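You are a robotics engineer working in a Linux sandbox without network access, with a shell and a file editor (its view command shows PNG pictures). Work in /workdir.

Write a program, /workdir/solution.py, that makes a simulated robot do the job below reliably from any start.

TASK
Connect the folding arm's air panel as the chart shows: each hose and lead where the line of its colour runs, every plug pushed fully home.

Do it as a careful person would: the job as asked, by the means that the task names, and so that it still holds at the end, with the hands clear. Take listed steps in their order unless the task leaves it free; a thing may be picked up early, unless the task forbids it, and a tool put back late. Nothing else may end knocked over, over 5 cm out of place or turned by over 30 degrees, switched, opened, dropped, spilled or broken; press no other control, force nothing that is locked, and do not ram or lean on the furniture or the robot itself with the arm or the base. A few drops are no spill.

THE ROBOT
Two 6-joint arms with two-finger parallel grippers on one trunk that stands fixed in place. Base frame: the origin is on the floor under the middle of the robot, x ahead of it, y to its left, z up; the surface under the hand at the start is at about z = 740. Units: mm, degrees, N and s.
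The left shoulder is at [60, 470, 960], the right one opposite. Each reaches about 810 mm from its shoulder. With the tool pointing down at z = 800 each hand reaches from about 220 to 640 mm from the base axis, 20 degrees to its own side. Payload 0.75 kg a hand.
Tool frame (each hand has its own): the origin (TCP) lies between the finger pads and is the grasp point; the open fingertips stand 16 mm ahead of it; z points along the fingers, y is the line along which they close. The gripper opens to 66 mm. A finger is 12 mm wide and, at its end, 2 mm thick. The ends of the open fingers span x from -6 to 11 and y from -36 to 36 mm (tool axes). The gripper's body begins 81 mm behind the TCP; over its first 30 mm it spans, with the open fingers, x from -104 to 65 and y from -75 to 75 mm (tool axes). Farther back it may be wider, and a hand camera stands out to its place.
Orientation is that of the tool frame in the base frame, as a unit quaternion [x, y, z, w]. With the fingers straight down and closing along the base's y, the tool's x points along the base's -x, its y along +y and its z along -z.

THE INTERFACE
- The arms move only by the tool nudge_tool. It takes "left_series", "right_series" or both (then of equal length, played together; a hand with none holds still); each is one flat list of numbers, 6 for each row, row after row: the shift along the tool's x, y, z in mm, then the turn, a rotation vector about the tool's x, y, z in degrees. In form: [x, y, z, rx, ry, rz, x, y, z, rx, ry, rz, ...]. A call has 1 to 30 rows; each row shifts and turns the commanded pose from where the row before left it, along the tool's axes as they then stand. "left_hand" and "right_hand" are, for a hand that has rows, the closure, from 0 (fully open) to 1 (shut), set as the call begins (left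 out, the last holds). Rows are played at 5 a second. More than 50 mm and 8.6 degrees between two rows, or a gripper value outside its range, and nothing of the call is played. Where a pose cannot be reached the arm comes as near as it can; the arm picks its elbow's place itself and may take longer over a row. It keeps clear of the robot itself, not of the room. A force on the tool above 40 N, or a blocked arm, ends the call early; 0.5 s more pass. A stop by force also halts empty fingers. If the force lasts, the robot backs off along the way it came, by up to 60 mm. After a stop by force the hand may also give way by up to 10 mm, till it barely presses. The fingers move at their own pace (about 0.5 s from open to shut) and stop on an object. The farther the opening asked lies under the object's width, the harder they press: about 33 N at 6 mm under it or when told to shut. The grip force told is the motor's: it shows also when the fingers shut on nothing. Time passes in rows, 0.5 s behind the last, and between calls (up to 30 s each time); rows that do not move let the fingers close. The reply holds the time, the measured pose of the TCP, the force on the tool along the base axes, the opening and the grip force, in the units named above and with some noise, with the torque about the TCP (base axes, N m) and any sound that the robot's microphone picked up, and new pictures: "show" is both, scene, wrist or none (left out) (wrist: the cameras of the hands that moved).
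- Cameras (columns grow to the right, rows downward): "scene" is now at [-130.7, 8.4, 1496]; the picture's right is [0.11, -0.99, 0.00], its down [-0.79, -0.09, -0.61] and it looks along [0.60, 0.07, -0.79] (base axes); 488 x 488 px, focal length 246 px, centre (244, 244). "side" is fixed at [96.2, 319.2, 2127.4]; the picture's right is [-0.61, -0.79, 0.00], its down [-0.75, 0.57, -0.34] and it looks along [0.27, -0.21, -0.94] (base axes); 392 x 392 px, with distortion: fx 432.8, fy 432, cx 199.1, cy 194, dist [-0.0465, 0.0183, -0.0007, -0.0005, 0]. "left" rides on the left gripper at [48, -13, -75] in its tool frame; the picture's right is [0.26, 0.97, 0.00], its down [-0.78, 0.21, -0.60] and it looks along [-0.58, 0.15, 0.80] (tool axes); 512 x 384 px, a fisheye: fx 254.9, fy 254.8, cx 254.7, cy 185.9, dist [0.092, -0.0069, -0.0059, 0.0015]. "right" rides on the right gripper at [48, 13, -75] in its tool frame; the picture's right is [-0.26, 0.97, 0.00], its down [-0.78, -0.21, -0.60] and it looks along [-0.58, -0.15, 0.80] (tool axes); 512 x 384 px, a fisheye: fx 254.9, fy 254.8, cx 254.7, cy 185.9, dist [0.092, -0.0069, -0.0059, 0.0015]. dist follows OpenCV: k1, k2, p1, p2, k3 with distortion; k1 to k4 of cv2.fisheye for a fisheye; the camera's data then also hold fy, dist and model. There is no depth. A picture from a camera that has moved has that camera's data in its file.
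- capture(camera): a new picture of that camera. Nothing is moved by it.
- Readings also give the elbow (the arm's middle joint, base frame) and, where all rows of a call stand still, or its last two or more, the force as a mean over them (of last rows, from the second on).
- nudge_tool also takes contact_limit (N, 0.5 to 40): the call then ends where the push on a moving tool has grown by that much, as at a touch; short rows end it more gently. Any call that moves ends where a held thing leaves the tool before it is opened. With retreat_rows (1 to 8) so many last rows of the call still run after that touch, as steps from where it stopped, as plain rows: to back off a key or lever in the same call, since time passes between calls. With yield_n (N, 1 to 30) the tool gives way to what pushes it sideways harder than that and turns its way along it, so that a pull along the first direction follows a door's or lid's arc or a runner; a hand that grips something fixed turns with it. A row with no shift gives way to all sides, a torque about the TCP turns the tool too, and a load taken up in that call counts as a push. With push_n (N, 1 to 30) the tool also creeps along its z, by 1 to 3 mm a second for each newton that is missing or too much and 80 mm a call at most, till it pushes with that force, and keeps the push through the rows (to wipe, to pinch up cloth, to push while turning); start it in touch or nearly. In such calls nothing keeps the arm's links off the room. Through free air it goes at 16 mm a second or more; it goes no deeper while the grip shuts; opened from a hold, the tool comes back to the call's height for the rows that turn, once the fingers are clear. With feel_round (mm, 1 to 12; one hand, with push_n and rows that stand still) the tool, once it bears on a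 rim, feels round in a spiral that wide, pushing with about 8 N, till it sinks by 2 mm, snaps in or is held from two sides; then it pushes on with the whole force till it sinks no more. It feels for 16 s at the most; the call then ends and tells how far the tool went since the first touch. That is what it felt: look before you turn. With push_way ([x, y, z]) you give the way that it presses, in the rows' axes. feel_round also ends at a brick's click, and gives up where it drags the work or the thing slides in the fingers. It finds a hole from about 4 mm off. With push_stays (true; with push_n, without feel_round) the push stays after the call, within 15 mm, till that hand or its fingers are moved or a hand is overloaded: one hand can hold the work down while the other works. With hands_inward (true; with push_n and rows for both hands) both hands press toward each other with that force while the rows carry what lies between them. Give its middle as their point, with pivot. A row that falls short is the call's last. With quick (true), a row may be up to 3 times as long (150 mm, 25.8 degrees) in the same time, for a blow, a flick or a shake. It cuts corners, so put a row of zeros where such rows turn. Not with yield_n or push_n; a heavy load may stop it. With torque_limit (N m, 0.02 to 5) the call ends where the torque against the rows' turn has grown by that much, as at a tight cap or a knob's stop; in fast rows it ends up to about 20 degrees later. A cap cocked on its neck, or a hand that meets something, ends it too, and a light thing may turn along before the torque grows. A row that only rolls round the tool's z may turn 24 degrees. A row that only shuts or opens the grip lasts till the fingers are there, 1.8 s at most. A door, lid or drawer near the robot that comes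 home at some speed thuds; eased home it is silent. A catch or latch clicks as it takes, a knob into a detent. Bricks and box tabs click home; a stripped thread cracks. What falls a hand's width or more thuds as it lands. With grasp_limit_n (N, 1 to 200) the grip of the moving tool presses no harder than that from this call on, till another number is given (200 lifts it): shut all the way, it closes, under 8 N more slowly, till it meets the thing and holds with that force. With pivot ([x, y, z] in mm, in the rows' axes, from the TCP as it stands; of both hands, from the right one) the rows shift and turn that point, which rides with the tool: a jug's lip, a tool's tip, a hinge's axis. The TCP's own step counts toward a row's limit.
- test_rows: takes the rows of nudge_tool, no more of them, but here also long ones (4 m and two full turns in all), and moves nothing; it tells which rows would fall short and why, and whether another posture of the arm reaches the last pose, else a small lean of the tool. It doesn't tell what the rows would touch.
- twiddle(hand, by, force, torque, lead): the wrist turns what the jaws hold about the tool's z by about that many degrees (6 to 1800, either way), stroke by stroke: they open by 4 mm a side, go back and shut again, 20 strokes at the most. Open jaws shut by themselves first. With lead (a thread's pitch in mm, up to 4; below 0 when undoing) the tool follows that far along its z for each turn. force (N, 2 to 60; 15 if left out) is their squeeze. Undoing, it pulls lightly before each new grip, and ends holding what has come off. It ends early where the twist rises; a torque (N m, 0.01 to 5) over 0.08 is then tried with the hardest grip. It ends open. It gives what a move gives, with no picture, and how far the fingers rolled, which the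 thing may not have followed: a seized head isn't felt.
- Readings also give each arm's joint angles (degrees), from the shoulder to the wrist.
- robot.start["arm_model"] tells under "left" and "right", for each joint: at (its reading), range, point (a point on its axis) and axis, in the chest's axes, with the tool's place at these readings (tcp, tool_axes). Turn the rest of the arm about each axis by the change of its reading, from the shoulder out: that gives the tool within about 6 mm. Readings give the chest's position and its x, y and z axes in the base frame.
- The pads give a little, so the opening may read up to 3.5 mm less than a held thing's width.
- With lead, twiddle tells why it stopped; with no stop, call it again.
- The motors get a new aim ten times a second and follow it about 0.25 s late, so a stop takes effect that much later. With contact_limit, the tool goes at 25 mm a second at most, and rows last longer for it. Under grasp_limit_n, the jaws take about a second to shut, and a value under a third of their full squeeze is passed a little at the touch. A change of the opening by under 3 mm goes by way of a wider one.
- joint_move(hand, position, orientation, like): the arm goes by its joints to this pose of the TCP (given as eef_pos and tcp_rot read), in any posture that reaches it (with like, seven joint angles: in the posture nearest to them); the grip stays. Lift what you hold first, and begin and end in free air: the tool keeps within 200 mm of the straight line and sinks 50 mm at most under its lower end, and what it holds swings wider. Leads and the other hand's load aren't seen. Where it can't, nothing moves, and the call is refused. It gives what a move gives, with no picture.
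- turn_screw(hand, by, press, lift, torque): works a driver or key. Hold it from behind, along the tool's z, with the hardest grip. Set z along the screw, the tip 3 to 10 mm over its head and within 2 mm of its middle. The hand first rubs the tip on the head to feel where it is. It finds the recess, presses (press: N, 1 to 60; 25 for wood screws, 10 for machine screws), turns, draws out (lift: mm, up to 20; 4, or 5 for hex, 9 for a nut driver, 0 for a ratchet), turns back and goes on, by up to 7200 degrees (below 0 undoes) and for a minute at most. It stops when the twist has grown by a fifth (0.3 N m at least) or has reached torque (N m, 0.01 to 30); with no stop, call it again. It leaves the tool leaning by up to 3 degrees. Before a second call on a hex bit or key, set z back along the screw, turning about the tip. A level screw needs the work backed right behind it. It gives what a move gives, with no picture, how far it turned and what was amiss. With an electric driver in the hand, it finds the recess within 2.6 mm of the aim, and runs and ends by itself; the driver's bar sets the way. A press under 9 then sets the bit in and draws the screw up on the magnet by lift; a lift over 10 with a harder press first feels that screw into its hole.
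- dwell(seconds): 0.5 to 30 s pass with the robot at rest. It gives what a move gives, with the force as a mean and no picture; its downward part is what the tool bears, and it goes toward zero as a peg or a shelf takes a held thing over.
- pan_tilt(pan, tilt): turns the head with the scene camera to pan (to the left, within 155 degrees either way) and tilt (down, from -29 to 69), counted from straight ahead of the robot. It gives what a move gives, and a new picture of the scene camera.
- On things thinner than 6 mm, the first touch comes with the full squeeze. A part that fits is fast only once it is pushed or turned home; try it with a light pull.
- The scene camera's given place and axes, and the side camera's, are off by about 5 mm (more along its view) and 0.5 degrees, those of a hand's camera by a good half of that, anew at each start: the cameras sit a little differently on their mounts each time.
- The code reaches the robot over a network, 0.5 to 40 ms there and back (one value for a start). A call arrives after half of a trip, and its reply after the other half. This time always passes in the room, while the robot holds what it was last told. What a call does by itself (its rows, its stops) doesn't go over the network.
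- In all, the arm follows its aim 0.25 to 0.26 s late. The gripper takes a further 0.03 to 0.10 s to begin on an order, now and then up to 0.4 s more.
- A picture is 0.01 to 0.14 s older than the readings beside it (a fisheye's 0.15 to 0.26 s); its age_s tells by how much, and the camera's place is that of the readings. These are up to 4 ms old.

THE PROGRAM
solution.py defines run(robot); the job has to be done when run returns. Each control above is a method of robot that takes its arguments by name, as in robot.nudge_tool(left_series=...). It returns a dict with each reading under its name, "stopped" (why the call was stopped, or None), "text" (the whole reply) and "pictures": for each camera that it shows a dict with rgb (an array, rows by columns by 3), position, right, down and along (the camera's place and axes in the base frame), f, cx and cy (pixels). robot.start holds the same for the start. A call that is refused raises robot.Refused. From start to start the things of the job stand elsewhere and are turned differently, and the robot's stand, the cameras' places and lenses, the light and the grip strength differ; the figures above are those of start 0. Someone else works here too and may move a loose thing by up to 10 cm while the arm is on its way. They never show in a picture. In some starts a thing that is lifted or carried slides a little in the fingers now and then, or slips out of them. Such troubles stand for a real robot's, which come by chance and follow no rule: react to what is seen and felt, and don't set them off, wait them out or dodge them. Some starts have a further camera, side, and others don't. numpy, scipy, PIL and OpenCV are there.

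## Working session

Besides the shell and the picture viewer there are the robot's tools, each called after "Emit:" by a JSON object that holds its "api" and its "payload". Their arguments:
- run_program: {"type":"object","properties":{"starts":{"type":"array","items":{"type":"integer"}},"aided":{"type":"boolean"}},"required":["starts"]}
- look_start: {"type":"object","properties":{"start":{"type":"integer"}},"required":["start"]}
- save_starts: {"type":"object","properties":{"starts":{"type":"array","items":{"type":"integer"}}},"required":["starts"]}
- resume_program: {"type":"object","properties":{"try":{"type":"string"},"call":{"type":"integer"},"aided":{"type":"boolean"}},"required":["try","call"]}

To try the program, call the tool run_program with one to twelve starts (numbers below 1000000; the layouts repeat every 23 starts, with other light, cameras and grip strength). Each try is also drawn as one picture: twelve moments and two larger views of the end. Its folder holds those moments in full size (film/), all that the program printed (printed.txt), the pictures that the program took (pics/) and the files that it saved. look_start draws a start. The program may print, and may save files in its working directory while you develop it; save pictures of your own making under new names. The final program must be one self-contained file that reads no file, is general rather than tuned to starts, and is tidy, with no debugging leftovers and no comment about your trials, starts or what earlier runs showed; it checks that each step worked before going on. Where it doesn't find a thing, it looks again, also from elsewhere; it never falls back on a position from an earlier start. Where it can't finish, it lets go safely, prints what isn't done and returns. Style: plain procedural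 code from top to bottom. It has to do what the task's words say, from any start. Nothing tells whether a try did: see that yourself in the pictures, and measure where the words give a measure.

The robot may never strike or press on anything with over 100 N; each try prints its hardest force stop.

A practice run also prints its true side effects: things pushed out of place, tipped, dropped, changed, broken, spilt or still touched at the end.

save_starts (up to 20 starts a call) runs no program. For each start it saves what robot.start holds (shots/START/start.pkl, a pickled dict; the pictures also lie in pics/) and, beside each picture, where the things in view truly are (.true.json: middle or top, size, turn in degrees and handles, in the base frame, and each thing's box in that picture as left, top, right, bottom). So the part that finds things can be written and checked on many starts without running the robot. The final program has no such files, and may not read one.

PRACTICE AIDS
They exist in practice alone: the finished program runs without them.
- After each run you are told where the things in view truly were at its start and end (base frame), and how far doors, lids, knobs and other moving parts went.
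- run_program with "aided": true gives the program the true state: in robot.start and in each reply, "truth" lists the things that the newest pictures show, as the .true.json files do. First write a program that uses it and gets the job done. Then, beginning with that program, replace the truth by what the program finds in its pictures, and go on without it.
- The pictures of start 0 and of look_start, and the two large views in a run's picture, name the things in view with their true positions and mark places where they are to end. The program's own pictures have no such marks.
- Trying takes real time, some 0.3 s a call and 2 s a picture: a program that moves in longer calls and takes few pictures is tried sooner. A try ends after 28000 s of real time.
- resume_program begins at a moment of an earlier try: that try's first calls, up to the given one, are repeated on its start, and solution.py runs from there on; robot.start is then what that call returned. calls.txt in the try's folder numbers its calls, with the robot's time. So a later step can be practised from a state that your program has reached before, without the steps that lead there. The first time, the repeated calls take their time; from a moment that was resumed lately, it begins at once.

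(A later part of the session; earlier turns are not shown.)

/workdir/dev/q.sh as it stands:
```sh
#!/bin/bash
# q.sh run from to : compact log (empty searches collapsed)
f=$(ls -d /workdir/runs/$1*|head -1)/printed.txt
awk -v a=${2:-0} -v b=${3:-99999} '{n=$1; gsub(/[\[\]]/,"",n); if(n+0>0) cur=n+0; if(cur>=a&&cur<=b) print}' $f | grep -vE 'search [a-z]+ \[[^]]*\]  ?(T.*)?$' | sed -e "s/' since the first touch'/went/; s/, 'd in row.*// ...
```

```bash
cd /workdir; dev/q.sh 015 0 121 110 | grep -v socket
```

```text
2 search blue [383. 281. 740.] blu374.9,285.1,747.8 h-112 r0 s0.82 blu330.7,303.1,747.6 h-111 r-2 s0.81 T339,3
6 near blu376.4,280.1,746.3 h-112 r-1 s0.71 over blu376.3,278.9,746.0 h-112 r-1 s0.77
8 down [ 2.6 -1.3 2.5] 756.8835391123212 F[ 2. -2. 14.]
11 held along 18.5 perp -9.0 y -0.4 a 87.1 s0.65 T383,282,796/90 Ta85
13 set [ 0.4 -1.2 2.1] F[ 0. -0. 18.] T382,280,748/90 Ta85
14 light 14.4 4.7 T383,280,748/90 Ta85
15 leaned [1.1 0. 0.3] F[-7. -1. 7.] 14.4
16 held along 21.9 perp -5.0 y -0.6 a 62.6 s0.82 T386,281,752/109 Ta62
17 hard 13.6 32.5
19 held along 22.1 perp -4.9 y -0.4 a 62.9 s0.80 T387,283,799/109 Ta62
19 cost 0.7269192786127948 24.0
21 held along 22.1 perp -6.0 y 0.4 a 65.0 s0.82 T457,202,852/3
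23 held along 22.4 perp -6.2 y 0.2 a 65.1 s0.68 T459,198,825/1
26 DAB (8, 0) [8.6 0.3 3.3]
27 0 [ 7.8 -0.8 0.1] F[-5. 6. 8.]
28 5 [ 7.8 -1.1 -0.2] [-0.1 -0.1 -0.1] F[-2. 2. 12.] 
29 10 [ 7.8 -1. -0.1] [-0.1 -0.1 0.2] F[ 1. 2. 15.] 
30 15 [ 7.7 -1. -0.4] [-0. -0.1 -0. ] F[ 3. -2. 21.] 
31 20 [ 7.7 -0.9 -0.6] [-0.3 -0.1 0.2] F[ 1. 2. 26.] 
32 25 [ 5.1 -0.2 -3.3] [-0.4 0. -0.2] F[ 5. -6. 25.] 
33 rest F[-1. 0. 10.]
34 held along 19.8 perp -4.8 y -0.4 a 63.9 s0.64 T463,200,810/5
37 held along 20.4 perp -5.7 y 0.2 a 59.2 s0.75 T456,199,821/5
40 DAB (3.5, 0) [ 3.4 -0.4 4.3]
41 0 [ 3.6 -1. -0.7] F[-3. 3. 3.]
42 5 [ 3.7 -1.1 -0.8] [-0.1 -0.1 0. ] F[-2. 4. 8.] 
43 10 [ 3.8 -1.1 -1.1] [-0.3 0.1 0.4] F[-1. 4. 14.] 
44 rest F[-1. -2. 8.]
45 held along 19.8 perp -5.1 y -0.2 a 62.4 s0.71 T462,200,810/1
48 held along 20.0 perp -5.6 y 0.2 a 59.4 s0.78 T458,201,826/1
51 DAB (-3.5, 0) [-4. 0.3 2.1]
52 0 [-3.4 -1. -0.1] F[-5. 6. 6.]
53 5 [-3.3 -1.2 -0.2] [-0.2 -0.1 0.3] F[-3. 6. 11.] 
54 10 [-3.4 -1.9 -0.6] [ 0.2 0. -0.2] F[-0. -0. 15.] 
55 rest F[-2. 0. 8.]
56 held along 20.0 perp -6.2 y 0.3 a 58.1 s0.71 T456,197,810/1
59 held along 20.2 perp -5.5 y 0.3 a 59.5 s0.77 T460,200,825/1
62 DAB (0, 3.5) [-0.2 4.3 2.2]
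63 0 [ 0.2 2.1 -0.7] F[-2. 5. 5.]
64 5 [ 0. 0.5 -2.5] [-0.1 -0.2 -0.2] F[2. 0. 6.] 
65 10 [-0.2 0.5 -7.2] [-0.1 0.1 0.2] F[ 5. -2. 8.] 
66 rest F[ 2. -1. 5.]
67 held along 20.2 perp -5.3 y -0.0 a 58.5 s0.80 T458,200,803/0
70 held along 20.2 perp -5.7 y -0.0 a 58.8 s0.78 T457,199,823/0
73 DAB (-5, 0) [-4.8 0.1 2.4]
74 0 [-4.6 0.3 -0.4] F[-0. -0. 6.]
75 5 [-4.5 0.1 -0.6] [ 0.3 -0.1 -0.3] F[ 2. -2. 10.] 
76 10 [-4.5 0.2 -0.6] [ 0.1 -0. -0.1] F[-1. 3. 15.] 
77 rest F[-1. -0. 8.]
78 held along 20.1 perp -5.0 y -0.1 a 58.8 s0.69 T454,198,810/0
81 held along 19.9 perp -5.3 y 0.3 a 58.8 s0.78 T460,200,825/0
84 DAB (1, 1) [0.9 1.3 2.8]
85 0 [ 0.9 1.1 -1. ] F[-5. 4. 3.]
86 5 [ 0. 1. -3.7] [-0.2 0. 0. ] F[ 2. -6. 5.] 
87 10 [ 0.1 0.7 -7.2] [-0.1 0. -0.2] F[ 3. -2. 8.] 
88 15 [ 0.2 1. -10.2] [-0.4 -0. 0.2] F[ 6. -2. 14.] 
 [89] None {'heard': 'snap'}
89 20 [ -0.9 1.1 -14.3] [-0.3 0.2 -0. ] F[10. -8. 14.] snap
90 rest F[ 4. -4. 2.]
91 held along 20.2 perp -4.7 y -0.1 a 59.0 s0.56 T458,200,796/0
96 search yellow [591. 344. 740.] yel586.3,344.2,745.3 h-55 r-2 s0.65 yel628.4,370.7,746.4 h-55 r2 s0.58 T591,
100 near yel587.2,340.0,747.4 h-56 r-1 s0.80 over yel587.1,339.9,749.1 h-56 r3 s0.75
102 down [-0.7 -0.3 -1.2] 757.4886300151852 F[-0. 0. 10.]
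105 held along 22.5 perp -9.6 y -1.0 a 70.0 s0.78 T593,345,795/91 Ta71
107 set [-0.1 -0.5 0.9] F[ 1. -0. 13.] T576,381,747/91 Ta71
108 light 12.4 3.7 T575,380,747/91 Ta70
109 leaned [-0.6 0.7 1. ] F[ 4. -1. 7.] 12.6
110 held along 24.8 perp -6.3 y -0.8 a 55.7 s0.69 T577,382,749/105 Ta58
111 hard 11.6 33.0
113 held along 24.5 perp -6.5 y -0.8 a 57.7 s0.77 T573,382,796/105 Ta58
113 cost 0.873258792975486 -72.0
116 held along 25.0 perp -6.5 y 0.4 a 57.3 s0.80 T583,195,852/1
118 held along 25.1 perp -6.6 y 0.2 a 56.4 s0.77 T580,192,821/0
121 DAB (-6, 0) [-5.8 0.1 2.8]
```

```bash
cd /workdir; ls; ls src dev; wc -l src/*.py; cat dev/b.sh; cat src/00*.py src/10_motion.py
```

```text
__pycache__
dev
old
pics
runs
shots
solution.py
src
start0
v
dev:
a1.py
a2.py
a3.py
b.sh
ba0.py
cal.py
cal2.py
cam.py
col.py
crop.py
e.py
e1.py
ed.py
ex1.py
ex2.py
ex3.py
ex4.py
ex5.py
ex6.py
exl.py
exlib.py
jm.py
lay.py
mkheld.py
mkloose.py
p.sh
pan.py
q.sh
rec.py
t1.py
t10.py
t11.py
t12.py
t13.py
t14.py
t15.py
t16.py
t17.py
t18.py
t19.py
t2.py
t20.py
t21.py
t22.py
t23.py
t24.py
t25.py
t26.py
t27.py
t28.py
t3.py
t4.py
t5.py
t6.py
t7.py
t8.py
t9.py
tools.py
view.py
x1.py

src:
10_motion.py
20_camera.py
30_plugs.py
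40_panel.py
50_room.py
60_survey.py
70_plan.py
80_handle.py
90_job.py
  246 src/10_motion.py
  104 src/20_camera.py
  191 src/30_plugs.py
  123 src/40_panel.py
   72 src/50_room.py
  140 src/60_survey.py
  118 src/70_plan.py
  204 src/80_handle.py
   94 src/90_job.py
 1292 total
#!/bin/bash
# build: b.sh [extra python appended]   |  b.sh final
cd /workdir
if [ "$1" = final ]; then cat src/*.py | grep -vE '^\s*say(_if)?\(' > solution.py; else cat src/*.py dev/rec.py > solution.py; echo -e "$1" >> solution.py; fi
python3 -m py_compile solution.py && wc -l solution.py
"""Connect the folding arm's air panel: both plugs of five hoses and leads, each pushed home in its socket.

The hands' cameras first measure the panel and, by its sockets, the errors of the arms. Each plug is then gripped
aslant, rolled upright and pushed into its socket. A plug that no arm can take that way is first laid down anew.
"""
import cv2
import numpy as np
from scipy import ndimage
from scipy.optimize import least_squares
from scipy.spatial.transform import Rotation

# The lines of the chart, in the order of work: the back row first, so that no plug stands in the hand's way.
WIRING = {"yellow": ("SW", "HOME"), "green": ("B", "UP"), "red": ("DOWN", "A"), "black": ("ARM", "COIL"),
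          "blue": ("OUT", "P")}
UP = np.array([0.0, 0.0, 1.0])
LEVEL = np.array([1.0, 1.0, 0.0])
TABLE_Z = 740.0


# ---------------------------------------------------------------- geometry

def length(v):
    return np.linalg.norm(v, axis=-1)


def unit(v):
    return v / (length(v)[..., None] + 1e-12)


def turn(axis, degrees):
    i, j = {"x": (1, 2), "y": (2, 0), "z": (0, 1)}[axis]
    angle = np.radians(degrees)
    matrix = np.zeros(np.shape(angle) + (3, 3)) + np.eye(3)
    matrix[..., i, i] = matrix[..., j, j] = np.cos(angle)
    matrix[..., j, i], matrix[..., i, j] = np.sin(angle), -np.sin(angle)
    return matrix


def spin(vector):
    return Rotation.from_rotvec(vector, degrees=True).as_matrix()


def spin_of(matrix):
    return Rotation.from_matrix(matrix).as_rotvec(degrees=True)


def bearing(v):
    return np.degrees(np.arctan2(v[..., 1], v[..., 0]))


def rise_of(v):
    return np.degrees(np.arctan2(v[..., 2], length(v[..., :2])))


def direction(heading, rise=0.0):
    return (turn("z", heading) @ turn("y", -rise))[..., 0]


def leaning(heading, lean):
    """Tool axes for fingers that point down and lean toward a heading, with the camera below them."""
    return turn("z", heading) @ turn("y", 180 - lean)


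def lattice(*ticks):
    return [a.ravel() for a in np.meshgrid(*ticks, indexing="ij")]


# ---------------------------------------------------------------- arms

SIGN = {"left": -1, "right": 1}
UPPER_ARM, FOREARM, HAND = np.array([59.55, 0.0, 300.0]), 300.0, 199.7
TOOL_AT_ZERO = turn("y", 90)
# What is used of each joint's range: clear of the stops, of the stretched elbow and of the straight wrist.
JOINT_RANGE = np.array([[-120, -90, 28, -168, 14, -168], [120, 65, 165, 168, 119, 168]])
PARKED = np.array([0.0, -15.0, 118.0, 0.0, 77.0, 0.0])
LEARNING = np.array([0.4, 0.7, 0.6, 0.3, 0.4, 0.3])
# N m for each degree by which a joint lags behind its aim.
STIFFNESS = np.array([3.0, 4.0, 3.5, 0.8, 3.0, 0.8])


def shoulder(side):
    return np.array([60.0, -470.0 * SIGN[side], 960.0])


def forward(side, q):
    waist, lift, elbow, roll, pitch, twist = np.moveaxis(q, -1, 0)
    upper = turn("z", SIGN[side] * waist) @ turn("y", lift)
    fore = upper @ turn("y", elbow - 90)
    axes = fore @ turn("x", SIGN[side] * roll) @ turn("y", pitch) @ turn("x", SIGN[side] * twist) @ TOOL_AT_ZERO
    return shoulder(side) + upper @ UPPER_ARM + FOREARM * fore[..., 0] + HAND * axes[..., 2], axes


def inverse(side, place, axes):
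    """Joint angles for tool poses. Out of reach, the arm comes out stretched."""
    wrist = place - HAND * axes[..., 2] - shoulder(side)
    upper = length(UPPER_ARM)
    span = np.clip(length(wrist), 50, upper + FOREARM - 0.01)
    upper_rise = rise_of(wrist) + np.degrees(np.arccos((upper**2 + span**2 - FOREARM**2) / (2 * upper * span)))
    fore_rise = rise_of(wrist) - np.degrees(np.arccos((FOREARM**2 + span**2 - upper**2) / (2 * FOREARM * span)))
    lift = rise_of(UPPER_ARM) - upper_rise
    m = turn("y", fore_rise) @ turn("z", -bearing(wrist)) @ axes @ TOOL_AT_ZERO.T
    roll = np.degrees(np.arctan2(m[..., 1, 0], -m[..., 2, 0]))
    pitch = np.degrees(np.arccos(np.clip(m[..., 0, 0], -1, 1)))
    twist = np.degrees(np.arctan2(m[..., 0, 1], m[..., 0, 2]))
    s = SIGN[side]
    return np.stack([s * bearing(wrist), lift, 90 - fore_rise - lift, s * roll, pitch, s * twist], -1)


def strain(q):
    """How awkward postures are: near 0 in the middle of the joints' ranges, infinite outside them."""
    margin = np.minimum(q - JOINT_RANGE[0], JOINT_RANGE[1] - q)
    return np.where(margin.min(-1) > 0, 3 * np.exp(-np.abs(margin) / 10).sum(-1), np.inf)


def slopes_of(side, q):
    """How far the tool goes for a degree of each joint."""
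    return (forward(side, q + 0.01 * np.eye(6))[0] - forward(side, q)[0]) / 0.01


def nudged(side, q, place, count=6):
    """The posture near q that brings the tool to a place close by, with only its first joints."""
    slopes = slopes_of(side, q)[:count]
    change = slopes @ np.linalg.solve(slopes.T @ slopes + 2 * np.eye(3), place - forward(side, q)[0])
    return q + np.pad(change, (0, 6 - count))


def read_joints(reading, side):
    """The joint readings, sharpened by the finer reading of the tool's place."""
    return nudged(side, np.delete(reading[side + "_joint angles"], 2), np.array(reading[side + "_eef_pos"]))


def joints(job, side):
    """The true joint angles: the readings with the offsets that the calibration found."""
    return read_joints(job["reading"], side) + job[side]["offset"]


def tool(job, side):
    return forward(side, joints(job, side))


def opening(job, side):
    return job["reading"][side + "_opening"]


def play(job, side, rows, **options):
    """Play rows on one hand. Gives the reason of a stop, or None."""
    arm = job[side]
    reading = job["reading"] = job["robot"].nudge_tool(
        **{side + "_series": np.ravel(rows).tolist(), side + "_hand": float(1 - arm["width"] / 66)}, **options)
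    job["heard"] += str(reading.get("heard", ""))
    stop = reading["stopped"] or next((name for name in reading if "out of reach" in name), None)
    if stop:
        arm.update(aim=read_joints(reading, side), sure=False)
    return stop


def send(job, side, aims, still=1):
    """Play aims for the joint readings as rows of the tool."""
    postures = [job[side]["aim"]]
    for aim in aims + aims[-1:] * still:
        (p0, r0), (p1, r1) = forward(side, postures[-1]), forward(side, aim)
        parts = int(max(length(p1 - p0) / 42, length(spin_of(r0.T @ r1)) / 7.6,
                        np.abs(aim - postures[-1]).max() / 8)) + 1
        postures += list(np.linspace(postures[-1], aim, parts + 1)[1:])
    places, axes = forward(side, np.array(postures))
    rows = [np.r_[(places[k + 1] - places[k]) @ axes[k], spin_of(axes[k].T @ axes[k + 1])]
            for k in range(len(postures) - 1)]
    for first in range(0, len(rows), 30):
        job[side]["aim"] = postures[:first + 31][-1]
        stop = play(job, side, rows[first:first + 30])
        if stop:
            return stop
    return None


def leads(job, side, q):
    """How far the aim must lie from a posture to overcome weight and friction: for falling and for growing angles."""
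    place, axes = forward(side, q)
    reach = length((place - HAND * axes[:, 2] - shoulder(side)) * LEVEL)
    return job[side]["learnt"] + [[-0.17, -0.75 - reach / 330, -0.8, -0.3, -0.4, -0.3],
                                  [0.17, -0.2, 0.1, 0.3, 0.1, 0.3]]


def follow(job, side, path, learn=False, push=0):
    """Move through postures. With learn, the leads are corrected by what is missing at the end. With push, the soft
    joints are then wound up so that the tool bears straight down with so many newtons."""
    arm = job[side]
    last = joints(job, side)
    lead = np.clip(arm["aim"] + arm["offset"] - last, *leads(job, side, last))
    way, aims = np.zeros(6), []
    for q in path:
        moving = np.abs(q - last) > 0.04
        way, last = np.where(moving, np.sign(q - last), way), np.where(moving, q, last)
        aims.append(q + np.select([way < 0, way > 0], leads(job, side, q), lead) - arm["offset"])
    if push:
        aims.append(aims[-1] - push * np.degrees(slopes_of(side, last)[:, 2]) / 1000 / STIFFNESS)
    stop = send(job, side, aims)
    if learn and not stop:
        missing = np.clip(path[-1] - joints(job, side), -0.6, 0.6)
        arm["learnt"] = np.clip(arm["learnt"] + LEARNING * missing * [way < 0, way > 0], -0.9, 0.9)
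    return stop


def slide(job, side, place, axes, step=16, **options):
    """Move the tool along a straight line."""
    q, (p0, r0) = joints(job, side), tool(job, side)
    swing = spin_of(r0.T @ axes)
    count = int(max(length(place - p0) / step, length(swing) / 6)) + 1
    shares = np.linspace(0, 1, count + 1)[1:, None]
    path = inverse(side, p0 + shares * (place - p0), r0 @ spin(shares * swing))
    if np.abs(np.diff(np.vstack([q, path]), axis=0)).max() > 40:
        return "out of reach"
    return follow(job, side, list(path), **options)


def settle(job, side, place, axes, within):
    """Bring the tool to a pose in free air, correcting it till it is so near."""
    for _ in range(3):
        stop = slide(job, side, place, axes, learn=True)
        if stop or length(tool(job, side)[0] - place) < within:
            break
    say_if(length(tool(job, side)[0] - place) > within, "  settle", tool(job, side)[0] - place)
    return stop


def lift(job, side, height):
    place, axes = tool(job, side)
    return slide(job, side, place + height * UP, axes, step=22)


def grip(job, side, width, **options):
    job[side]["width"] = width
    return play(job, side, np.zeros((3, 6)), **options)


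def take_aim(job, side, q):
    """Go to a posture in free air by the joints, after which the arm's aim is known exactly. Tells whether it could."""
    aim = q - job[side]["offset"] + leads(job, side, q).mean(0)
    place, axes = forward(side, aim)
    try:
        job["reading"] = job["robot"].joint_move(hand=side, position=place.tolist(), like=np.insert(aim, 2, 0).tolist(),
                                                 orientation=Rotation.from_matrix(axes).as_quat().tolist())
    except job["robot"].Refused:
        return False
    job[side].update(aim=aim, sure=not job["reading"]["stopped"])
    return Truecat: 'src/00*.py': No such file or directory
```

```bash
cd /workdir; cat src/20_camera.py src/30_plugs.py
```

```text
# ---------------------------------------------------------------- cameras

# Tints beside that of the table: log(red / green), log(blue / green).
TINT = {"red": (0.95, 0.03), "green": (-0.7, -0.35), "blue": (-0.54, 0.69), "yellow": (0.12, -0.95),
        "brass": (0.25, -0.8)}


def view_of(picture):
    u, _, v = np.linalg.svd(np.array([picture["right"], picture["down"], picture["along"]], float).T)
    return dict(picture, axes=u @ v, position=np.array(picture["position"], float),
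                image=np.asarray(picture["rgb"], np.float32))


def true_view(side, view, q, offset, mount):
    """A hand camera's view as it truly is, for so much offset of the joints and of its mount."""
    (p0, p1), (r0, r1) = forward(side, np.array([q, q + offset]))
    return dict(view, position=p1 + r1 @ ((view["position"] - p0) @ r0 + mount[:3]),
                axes=r1 @ spin(mount[3:]) @ r0.T @ view["axes"])


def moved_view(view, change):
    return dict(view, position=view["position"] + change[:3], axes=spin(change[3:]) @ view["axes"])


def look(job, side):
    arm = job[side]
    given = view_of(job["robot"].capture(camera=side)["pictures"][side])
    q = read_joints(job["reading"], side)
    view = true_view(side, given, q, arm["offset"], arm["mount"])
    view["taken"] = side, {key: value for key, value in given.items() if key not in ("image", "rgb")}, q
    view["table"] = arm["table"] = table_colour(view, arm["table"])
    return view


def lens(view, angle):
    k, a2 = view["dist"], angle * angle
    return 1 + a2 * (k[0] + a2 * (k[1] + a2 * (k[2] + a2 * k[3])))


def project(view, points):
    p = (points - view["position"]) @ view["axes"]
    if view.get("model") == "fisheye":
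        off = np.hypot(p[..., 0], p[..., 1]) + 1e-9
        angle = np.minimum(np.arctan2(off, p[..., 2]), 1.5)
        scale = angle * lens(view, angle) / off
    else:
        scale = 1 / np.maximum(p[..., 2], 1e-3)
    return np.stack([view["cx"] + view["f"] * scale * p[..., 0],
                     view["cy"] + view.get("fy", view["f"]) * scale * p[..., 1]], -1)


def sight(view, pixels):
    """Directions in which pixels of a hand's camera look."""
    xy = (np.asarray(pixels, float) - [view["cx"], view["cy"]]) / [view["f"], view["fy"]]
    off = length(xy)[..., None] + 1e-9
    angle = off
    for _ in range(10):
        angle = off / lens(view, angle)
    return np.concatenate([xy / off * np.sin(angle), np.cos(angle)], -1) @ view["axes"].T


def read(image, pixels):
    pixels = pixels.astype(np.float32)
    return cv2.remap(image, pixels[..., 0], pixels[..., 1], cv2.INTER_LINEAR)


def in_picture(view, pixels, margin=3):
    height, width = view["image"].shape[:2]
    return np.all((pixels > margin) & (pixels < np.array([width, height]) - 1 - margin), axis=-1)


def level_grid(centre, reach, step):
    """Points of a level square: rows run along x, columns along y."""
    ticks = np.arange(-int(reach / step), int(reach / step) + 1) * step
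    x, y = np.meshgrid(ticks, ticks, indexing="ij")
    return centre + np.stack([x, y, 0 * x], -1)


def table_colour(view, otherwise):
    """The colour of the lit table, against which all other colours are judged."""
    pixels = project(view, level_grid(np.array([480.0, 0, TABLE_Z]), 600, 6)[65:140])
    colours = read(view["image"], pixels)[in_picture(view, pixels, 20)] + 4
    tint = np.log(colours / colours[:, 1:2])
    colours = colours[(np.abs(tint[:, 0] - 0.07) < 0.2) & (np.abs(tint[:, 2] + 0.22) < 0.17) & (colours[:, 1] > 80)]
    if len(colours) < 200:
        return otherwise
    return np.median(colours[colours[:, 1] >= 0.7 * np.percentile(colours[:, 1], 80)], axis=0)


def likeness(view, colour):
    """For each pixel, from 0 to 1, how well it matches a colour."""
    if colour not in view:
        light = np.log((cv2.GaussianBlur(view["image"], (0, 0), 0.7) + 4) / view["table"])
        a, b = light[..., 0] - light[..., 1], light[..., 2] - light[..., 1]
        if colour == "black":
            strength, purity = (1.5 * (b - a) - light[..., 2] - 0.65) / 0.55, (0.45 - np.hypot(a, b - 0.15)) / 0.15
        else:
            ta, tb = np.array(TINT[colour]) / np.sum(np.square(TINT[colour]))
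            along, across = a * ta + b * tb, np.abs(a * tb - b * ta)
            strength, purity = (along - 0.2) / 0.4, (0.2 + 0.4 * along - across) / 0.15
        view[colour] = np.float32(np.clip(strength, 0, 1) * np.clip(purity, 0, 1))
    return view[colour]


# ---------------------------------------------------------------- plugs
# A plug is given by its colour, the middle of its barrel's front face and its axis, which points along the pin.

BARREL, TAIL = 28.0, 10.0
HOSE = {"radius": 7.42, "pin": 14.0, "shank": 3.45, "tip": 2.3}
LEAD = {"radius": 6.42, "pin": 9.3, "shank": 2.65, "tip": 1.1}
ON_BARREL = 40
KIND = {"red": HOSE, "green": HOSE, "blue": HOSE, "yellow": LEAD, "black": LEAD}


def middle_of(plug):
    return plug["face"] - BARREL / 2 * plug["axis"]


def outline(eye, face, axis, kind):
    """Points on the outline of plugs as seen from a place, and the outward direction at each. The first lie on the
    barrel, the others on the tail and the tip of the pin."""
    face, axis = face[..., None, :], axis[..., None, :]
    height = np.sum((eye - face) * axis, -1, keepdims=True)
    toward = eye - face - height * axis
    distance, toward = length(toward)[..., None], unit(toward)
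    across = np.cross(axis, toward)

    def flanks(places, radii):
        cos = np.minimum(np.tile(radii, 2)[:, None] / distance, 0.9)
        normals = cos * toward + np.repeat([-1, 1], len(places))[:, None] * np.sqrt(1 - cos**2) * across
        return face + np.tile(places, 2)[:, None] * axis + np.tile(radii, 2)[:, None] * normals, normals

    def rim(place, radius, way, angles):
        angles = np.radians(np.r_[angles, np.negative(angles)])[:, None]
        far_side = np.clip(way * (height - place) / distance / 0.03, -1, 1)
        points = face + place * axis + radius * (np.sin(angles) * across - far_side * np.cos(angles) * toward)
        normals = unit(np.cross(points - eye, np.cross(points - face, axis)))
        return points, way * normals * np.sign(np.sum(normals * axis, -1, keepdims=True))

    radius, on_tail = kind["radius"], np.array([2.5, 5, 7.5])
    parts = (flanks(-np.linspace(1.5, BARREL - 1.5, 12), np.full(12, radius)), rim(0, radius, 1, [8, 20, 34, 43, 52, 61]),
             rim(0.25 - BARREL, radius, -1, [45, 55]), flanks(-BARREL - on_tail, 4.78 - 0.175 * on_tail),
             flanks(kind["pin"] * np.array([0.45, 0.65]), np.full(2, kind["shank"])),
             rim(-BARREL - TAIL, 3.0, -1, [10, 28]), rim(kind["pin"], kind["tip"], 1, [10, 35]))
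    return (np.concatenate(part, -2) for part in zip(*parts))


def cover(view, colour, faces, axes, gap):
    """For many guessed poses: how much the colour fills the barrel and ends within a gap of its outline."""
    points, normals = (part[:, :ON_BARREL] for part in outline(view["position"], faces, axes, KIND[colour]))
    inside, outside = (read(likeness(view, colour), project(view, points + k * normals)) for k in (-gap, gap))
    return (inside - outside).mean(-1)


def find_edges(view, colour, face, axis, reach):
    """Near each point of a barrel's outline, the pixel at which its colour ends."""
    points, normals = outline(view["position"], face, axis, KIND[colour])
    pixels = project(view, points)
    outward = unit(project(view, points + 0.1 * normals) - pixels)
    steps = np.arange(-reach - 2.5, reach + 2.6, 0.25)
    line = pixels[:, None] + steps[:, None] * outward[:, None]
    profile = np.mean([read(view["image"], line + k * outward[:, None, ::-1] * [1, -1]) for k in (-1, 0, 1)], axis=0)
    match = read(likeness(view, colour), line)
    drop = match[:, :-20] - match[:, 20:]
    drop[ON_BARREL * (reach > 1.5):] = 1
    slope = length(ndimage.gaussian_filter1d(profile, 2.8, axis=1, order=1))[:, 10:-10]
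    best = np.argmax(np.sqrt(slope) * drop * np.exp(-0.5 * (steps[10:-10] / reach)**2), axis=1)
    rows, light = np.arange(len(points)), profile**2
    share = np.einsum("nsc,nc->ns", light, unit(light[rows, best + 18] - light[rows, best + 2]))
    rise = ndimage.gaussian_filter1d(share, 2.8, axis=1, order=1)[:, 10:-10]
    for _ in range(5):
        best = np.clip(best, 1, rise.shape[1] - 2)
        before, top, after = (rise[rows, best + k] for k in (-1, 0, 1))
        offset = steps[10:-10][best] + 0.125 * (after - before) / np.maximum(2 * top - before - after, 1e-6)
        found = (top >= np.maximum(before, after)) & (slope[rows, best] > 1) & (drop[rows, best] > 0.35)
        best = best + np.argmax([before, top, after], axis=0) - 1
    return pixels + offset[:, None] * outward, outward, found & in_picture(view, pixels)


def fit_plug(view, colour, face, axis, doubt, reaches=(4, 3, 2, 1.5, 1, 1)):
    """Fit a plug's outline to a picture, seeking its edges within fewer and fewer pixels. doubt(face, axis) gives the
    misfit with what is known besides. The plug's share is the part of its outline that the picture confirms."""
    for reach in reaches:
        spots, outward, found = find_edges(view, colour, face, axis, reach)
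        tilts = np.linalg.svd(axis[None])[2][1:] / 20
        changes = np.vstack([np.zeros(5), 0.01 * np.eye(5)])
        axes = unit(axis + changes[:, 3:] @ tilts)
        faces = face + changes[:, :3] + BARREL / 2 * (axes - axis)
        points, _ = outline(view["position"], faces, axes, KIND[colour])
        gaps = np.sum((project(view, points) - spots) * outward, -1)[:, found]
        misfits = np.hstack([gaps / 0.25, [doubt(*pose) for pose in zip(faces, axes)], changes / 3])
        slopes, change, slack = (misfits[1:] - misfits[0]) / 0.01, np.zeros(5), 0.2 + reach**2 / 14
        weights = np.ones(misfits.shape[1])
        for loose in (4, 3, 2, 1.5, 1, 1, 1):
            gap = 0.25 * (misfits[0] + change @ slopes)[:found.sum()]
            weights[:found.sum()] = 1 / (1 + (gap / slack / loose)**2)
            change = -np.linalg.solve(slopes * weights @ slopes.T, slopes * weights @ misfits[0])
        turned = unit(axis + change[3:] @ tilts)
        face, axis = face + change[:3] + BARREL / 2 * (turned - axis), turned
    return {"colour": colour, "face": face, "axis": axis, "share": np.sum(np.exp(-(gap / 2 / slack)**2)) / len(found)}


def refit_plug(view, plug, axes, shifts, turns):
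    """Find a plug again that may have shifted along the given axes and turned about them by up to so much."""
    ticks = [np.linspace(-most, most, 2 * int(most / step) + 1) * (most >= step)
             for most, step in zip(np.r_[shifts, turns], [2, 2, 2, 8, 8, 8])]
    tries = np.array(lattice(*ticks)).T
    pointers = spin(tries[:, 3:] @ axes.T) @ plug["axis"]
    faces = middle_of(plug) + tries[:, :3] @ axes.T + BARREL / 2 * pointers
    best = np.argmax(cover(view, plug["colour"], faces, pointers, 1.3) - 0.03 * length(tries / np.r_[shifts, turns]))

    def doubt(face, axis):
        shifted, turned = face - BARREL / 2 * axis - middle_of(plug), np.degrees(np.cross(plug["axis"], axis))
        return 2 * np.r_[shifted @ axes / shifts, turned @ axes / turns]

    return fit_plug(view, plug["colour"], faces[best], pointers[best], doubt)


def pointing(view, colour, face, axis):
    """Evidence, from -2 to 2, that the pin is at the front of a guessed pose and the cable at its rear."""
    across = unit(np.cross(axis, face - view["position"]))

    def along(name, distances, spread):
        points = face + np.multiply.outer(distances, axis)[:, None] + np.multiply.outer(spread, across)
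        return read(likeness(view, name), project(view, points)).max(1).mean()

    near, far, spread = np.array([4.0, 6, 8]), TAIL + np.array([5.0, 8, 11, 14]), np.arange(-3.0, 4.0)
    if KIND[colour] is HOSE:
        mark = along("brass", near + 3, [-1, 1]) - along("brass", -BARREL - near - 3, [-1, 1])
    else:
        mark = along("black", -BARREL - near, [-1, 1]) - along("black", near + 1, [0])
    return mark + along(colour, -BARREL - far, spread) - along(colour, far, spread)


def own_axes(axis):
    """Axes along a lying plug, across it and above it."""
    return turn("z", bearing(axis)) @ turn("y", -rise_of(axis))


def merit(view, plug):
    """How surely a fitted plug is one: above 1 for a clear one."""
    colour, face, axis = plug["colour"], plug["face"], plug["axis"]
    filled = cover(view, colour, face[None], axis[None], 1.5)[0]
    return plug["share"] + 0.4 * min(filled, 0.7) + 0.15 * min(pointing(view, colour, face, axis), 1.2)


def plug_among(view, colour, middles, axes, raised):
    """The plug that fits the best of many guessed poses, with its merit."""
    scores = cover(view, colour, middles + BARREL / 2 * axes, axes, 2.0) if len(middles) else [0]
    if max(scores) < 0.3:
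        return {"merit": 0}
    middle, axis = middles[np.argmax(scores)], axes[np.argmax(scores)]
    if pointing(view, colour, middle + BARREL / 2 * axis, axis) < 0:
        axis = -axis
    guess = {"colour": colour, "face": middle + BARREL / 2 * axis, "axis": axis}
    plug = refit_plug(view, guess, own_axes(axis), np.array([6, 4, 3 if raised else 1.5]), np.array([1, 12 if raised else 3, 8]))
    return dict(plug, merit=merit(view, plug) - 0.06 * raised)


def find_bars(view, colour):
    """The places on the table and the headings at which a view shows a bar of a colour as thick as a plug."""
    radius = KIND[colour]["radius"]
    grid = level_grid(view["position"] * LEVEL + (TABLE_Z + radius) * UP, 330, 2.5)
    top = read(likeness(view, colour), project(view, grid))
    headings, scores = np.arange(0, 180, 15.0), []
    for heading in headings:
        along, across, _ = np.moveaxis(level_grid(np.zeros(3), 18, 2.5) @ turn("z", heading), -1, 0)
        strips = [(np.abs(along) < 12) & (np.abs(across - at) < width)
                  for at, width in ((0, radius - 1), (radius + 5, 2), (-radius - 5, 2))]
        inside, *sides = (cv2.filter2D(top, -1, strip / strip.sum()) for strip in strips)
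        scores.append(inside - 0.7 * np.maximum(*sides) - 0.3 * np.minimum(*sides))
    best = cv2.GaussianBlur(np.max(scores, axis=0), (0, 0), 1)
    peaks = (best > 0.38) & (best == cv2.dilate(best, np.ones((7, 7))))
    return zip(grid[peaks], headings[np.argmax(scores, axis=0)[peaks]])


def find_plugs(view, colour, possible):
    """The loose plugs of a colour in a hand camera's view. possible(points, eye) tells where one may be seen."""
    eye, plugs = view["position"], []
    for place, seen_heading in find_bars(view, colour):
        for heights, slopes in (([0], [0]), ([5, 12], [-18, -36]), ([25, 45], [0, -20, -40])):
            shift, heading, height, slope = lattice([-6.0, 0, 6], np.r_[-24:25:12, 156:205:12], heights, slopes)
            axes = direction(seen_heading + heading, slope)
            middles = place + (eye - place) / (eye - place)[2] * height[:, None] + shift[:, None] * axes
            allowed = possible(middles, eye)
            plug = plug_among(view, colour, middles[allowed], axes[allowed], heights[0] > 0)
            if plug["merit"] > 0.92 and possible(middle_of(plug), eye):
                plugs.append(plug)
            if plug["merit"] > 1.2:
                break
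    plugs.sort(key=lambda plug: -plug["merit"])
    rays = [unit(middle_of(plug) - eye) for plug in plugs]
    return [plug for k, plug in enumerate(plugs) if all(length(np.cross(middle_of(plug) - eye, ray)) > 12 for ray in rays[:k])]
```

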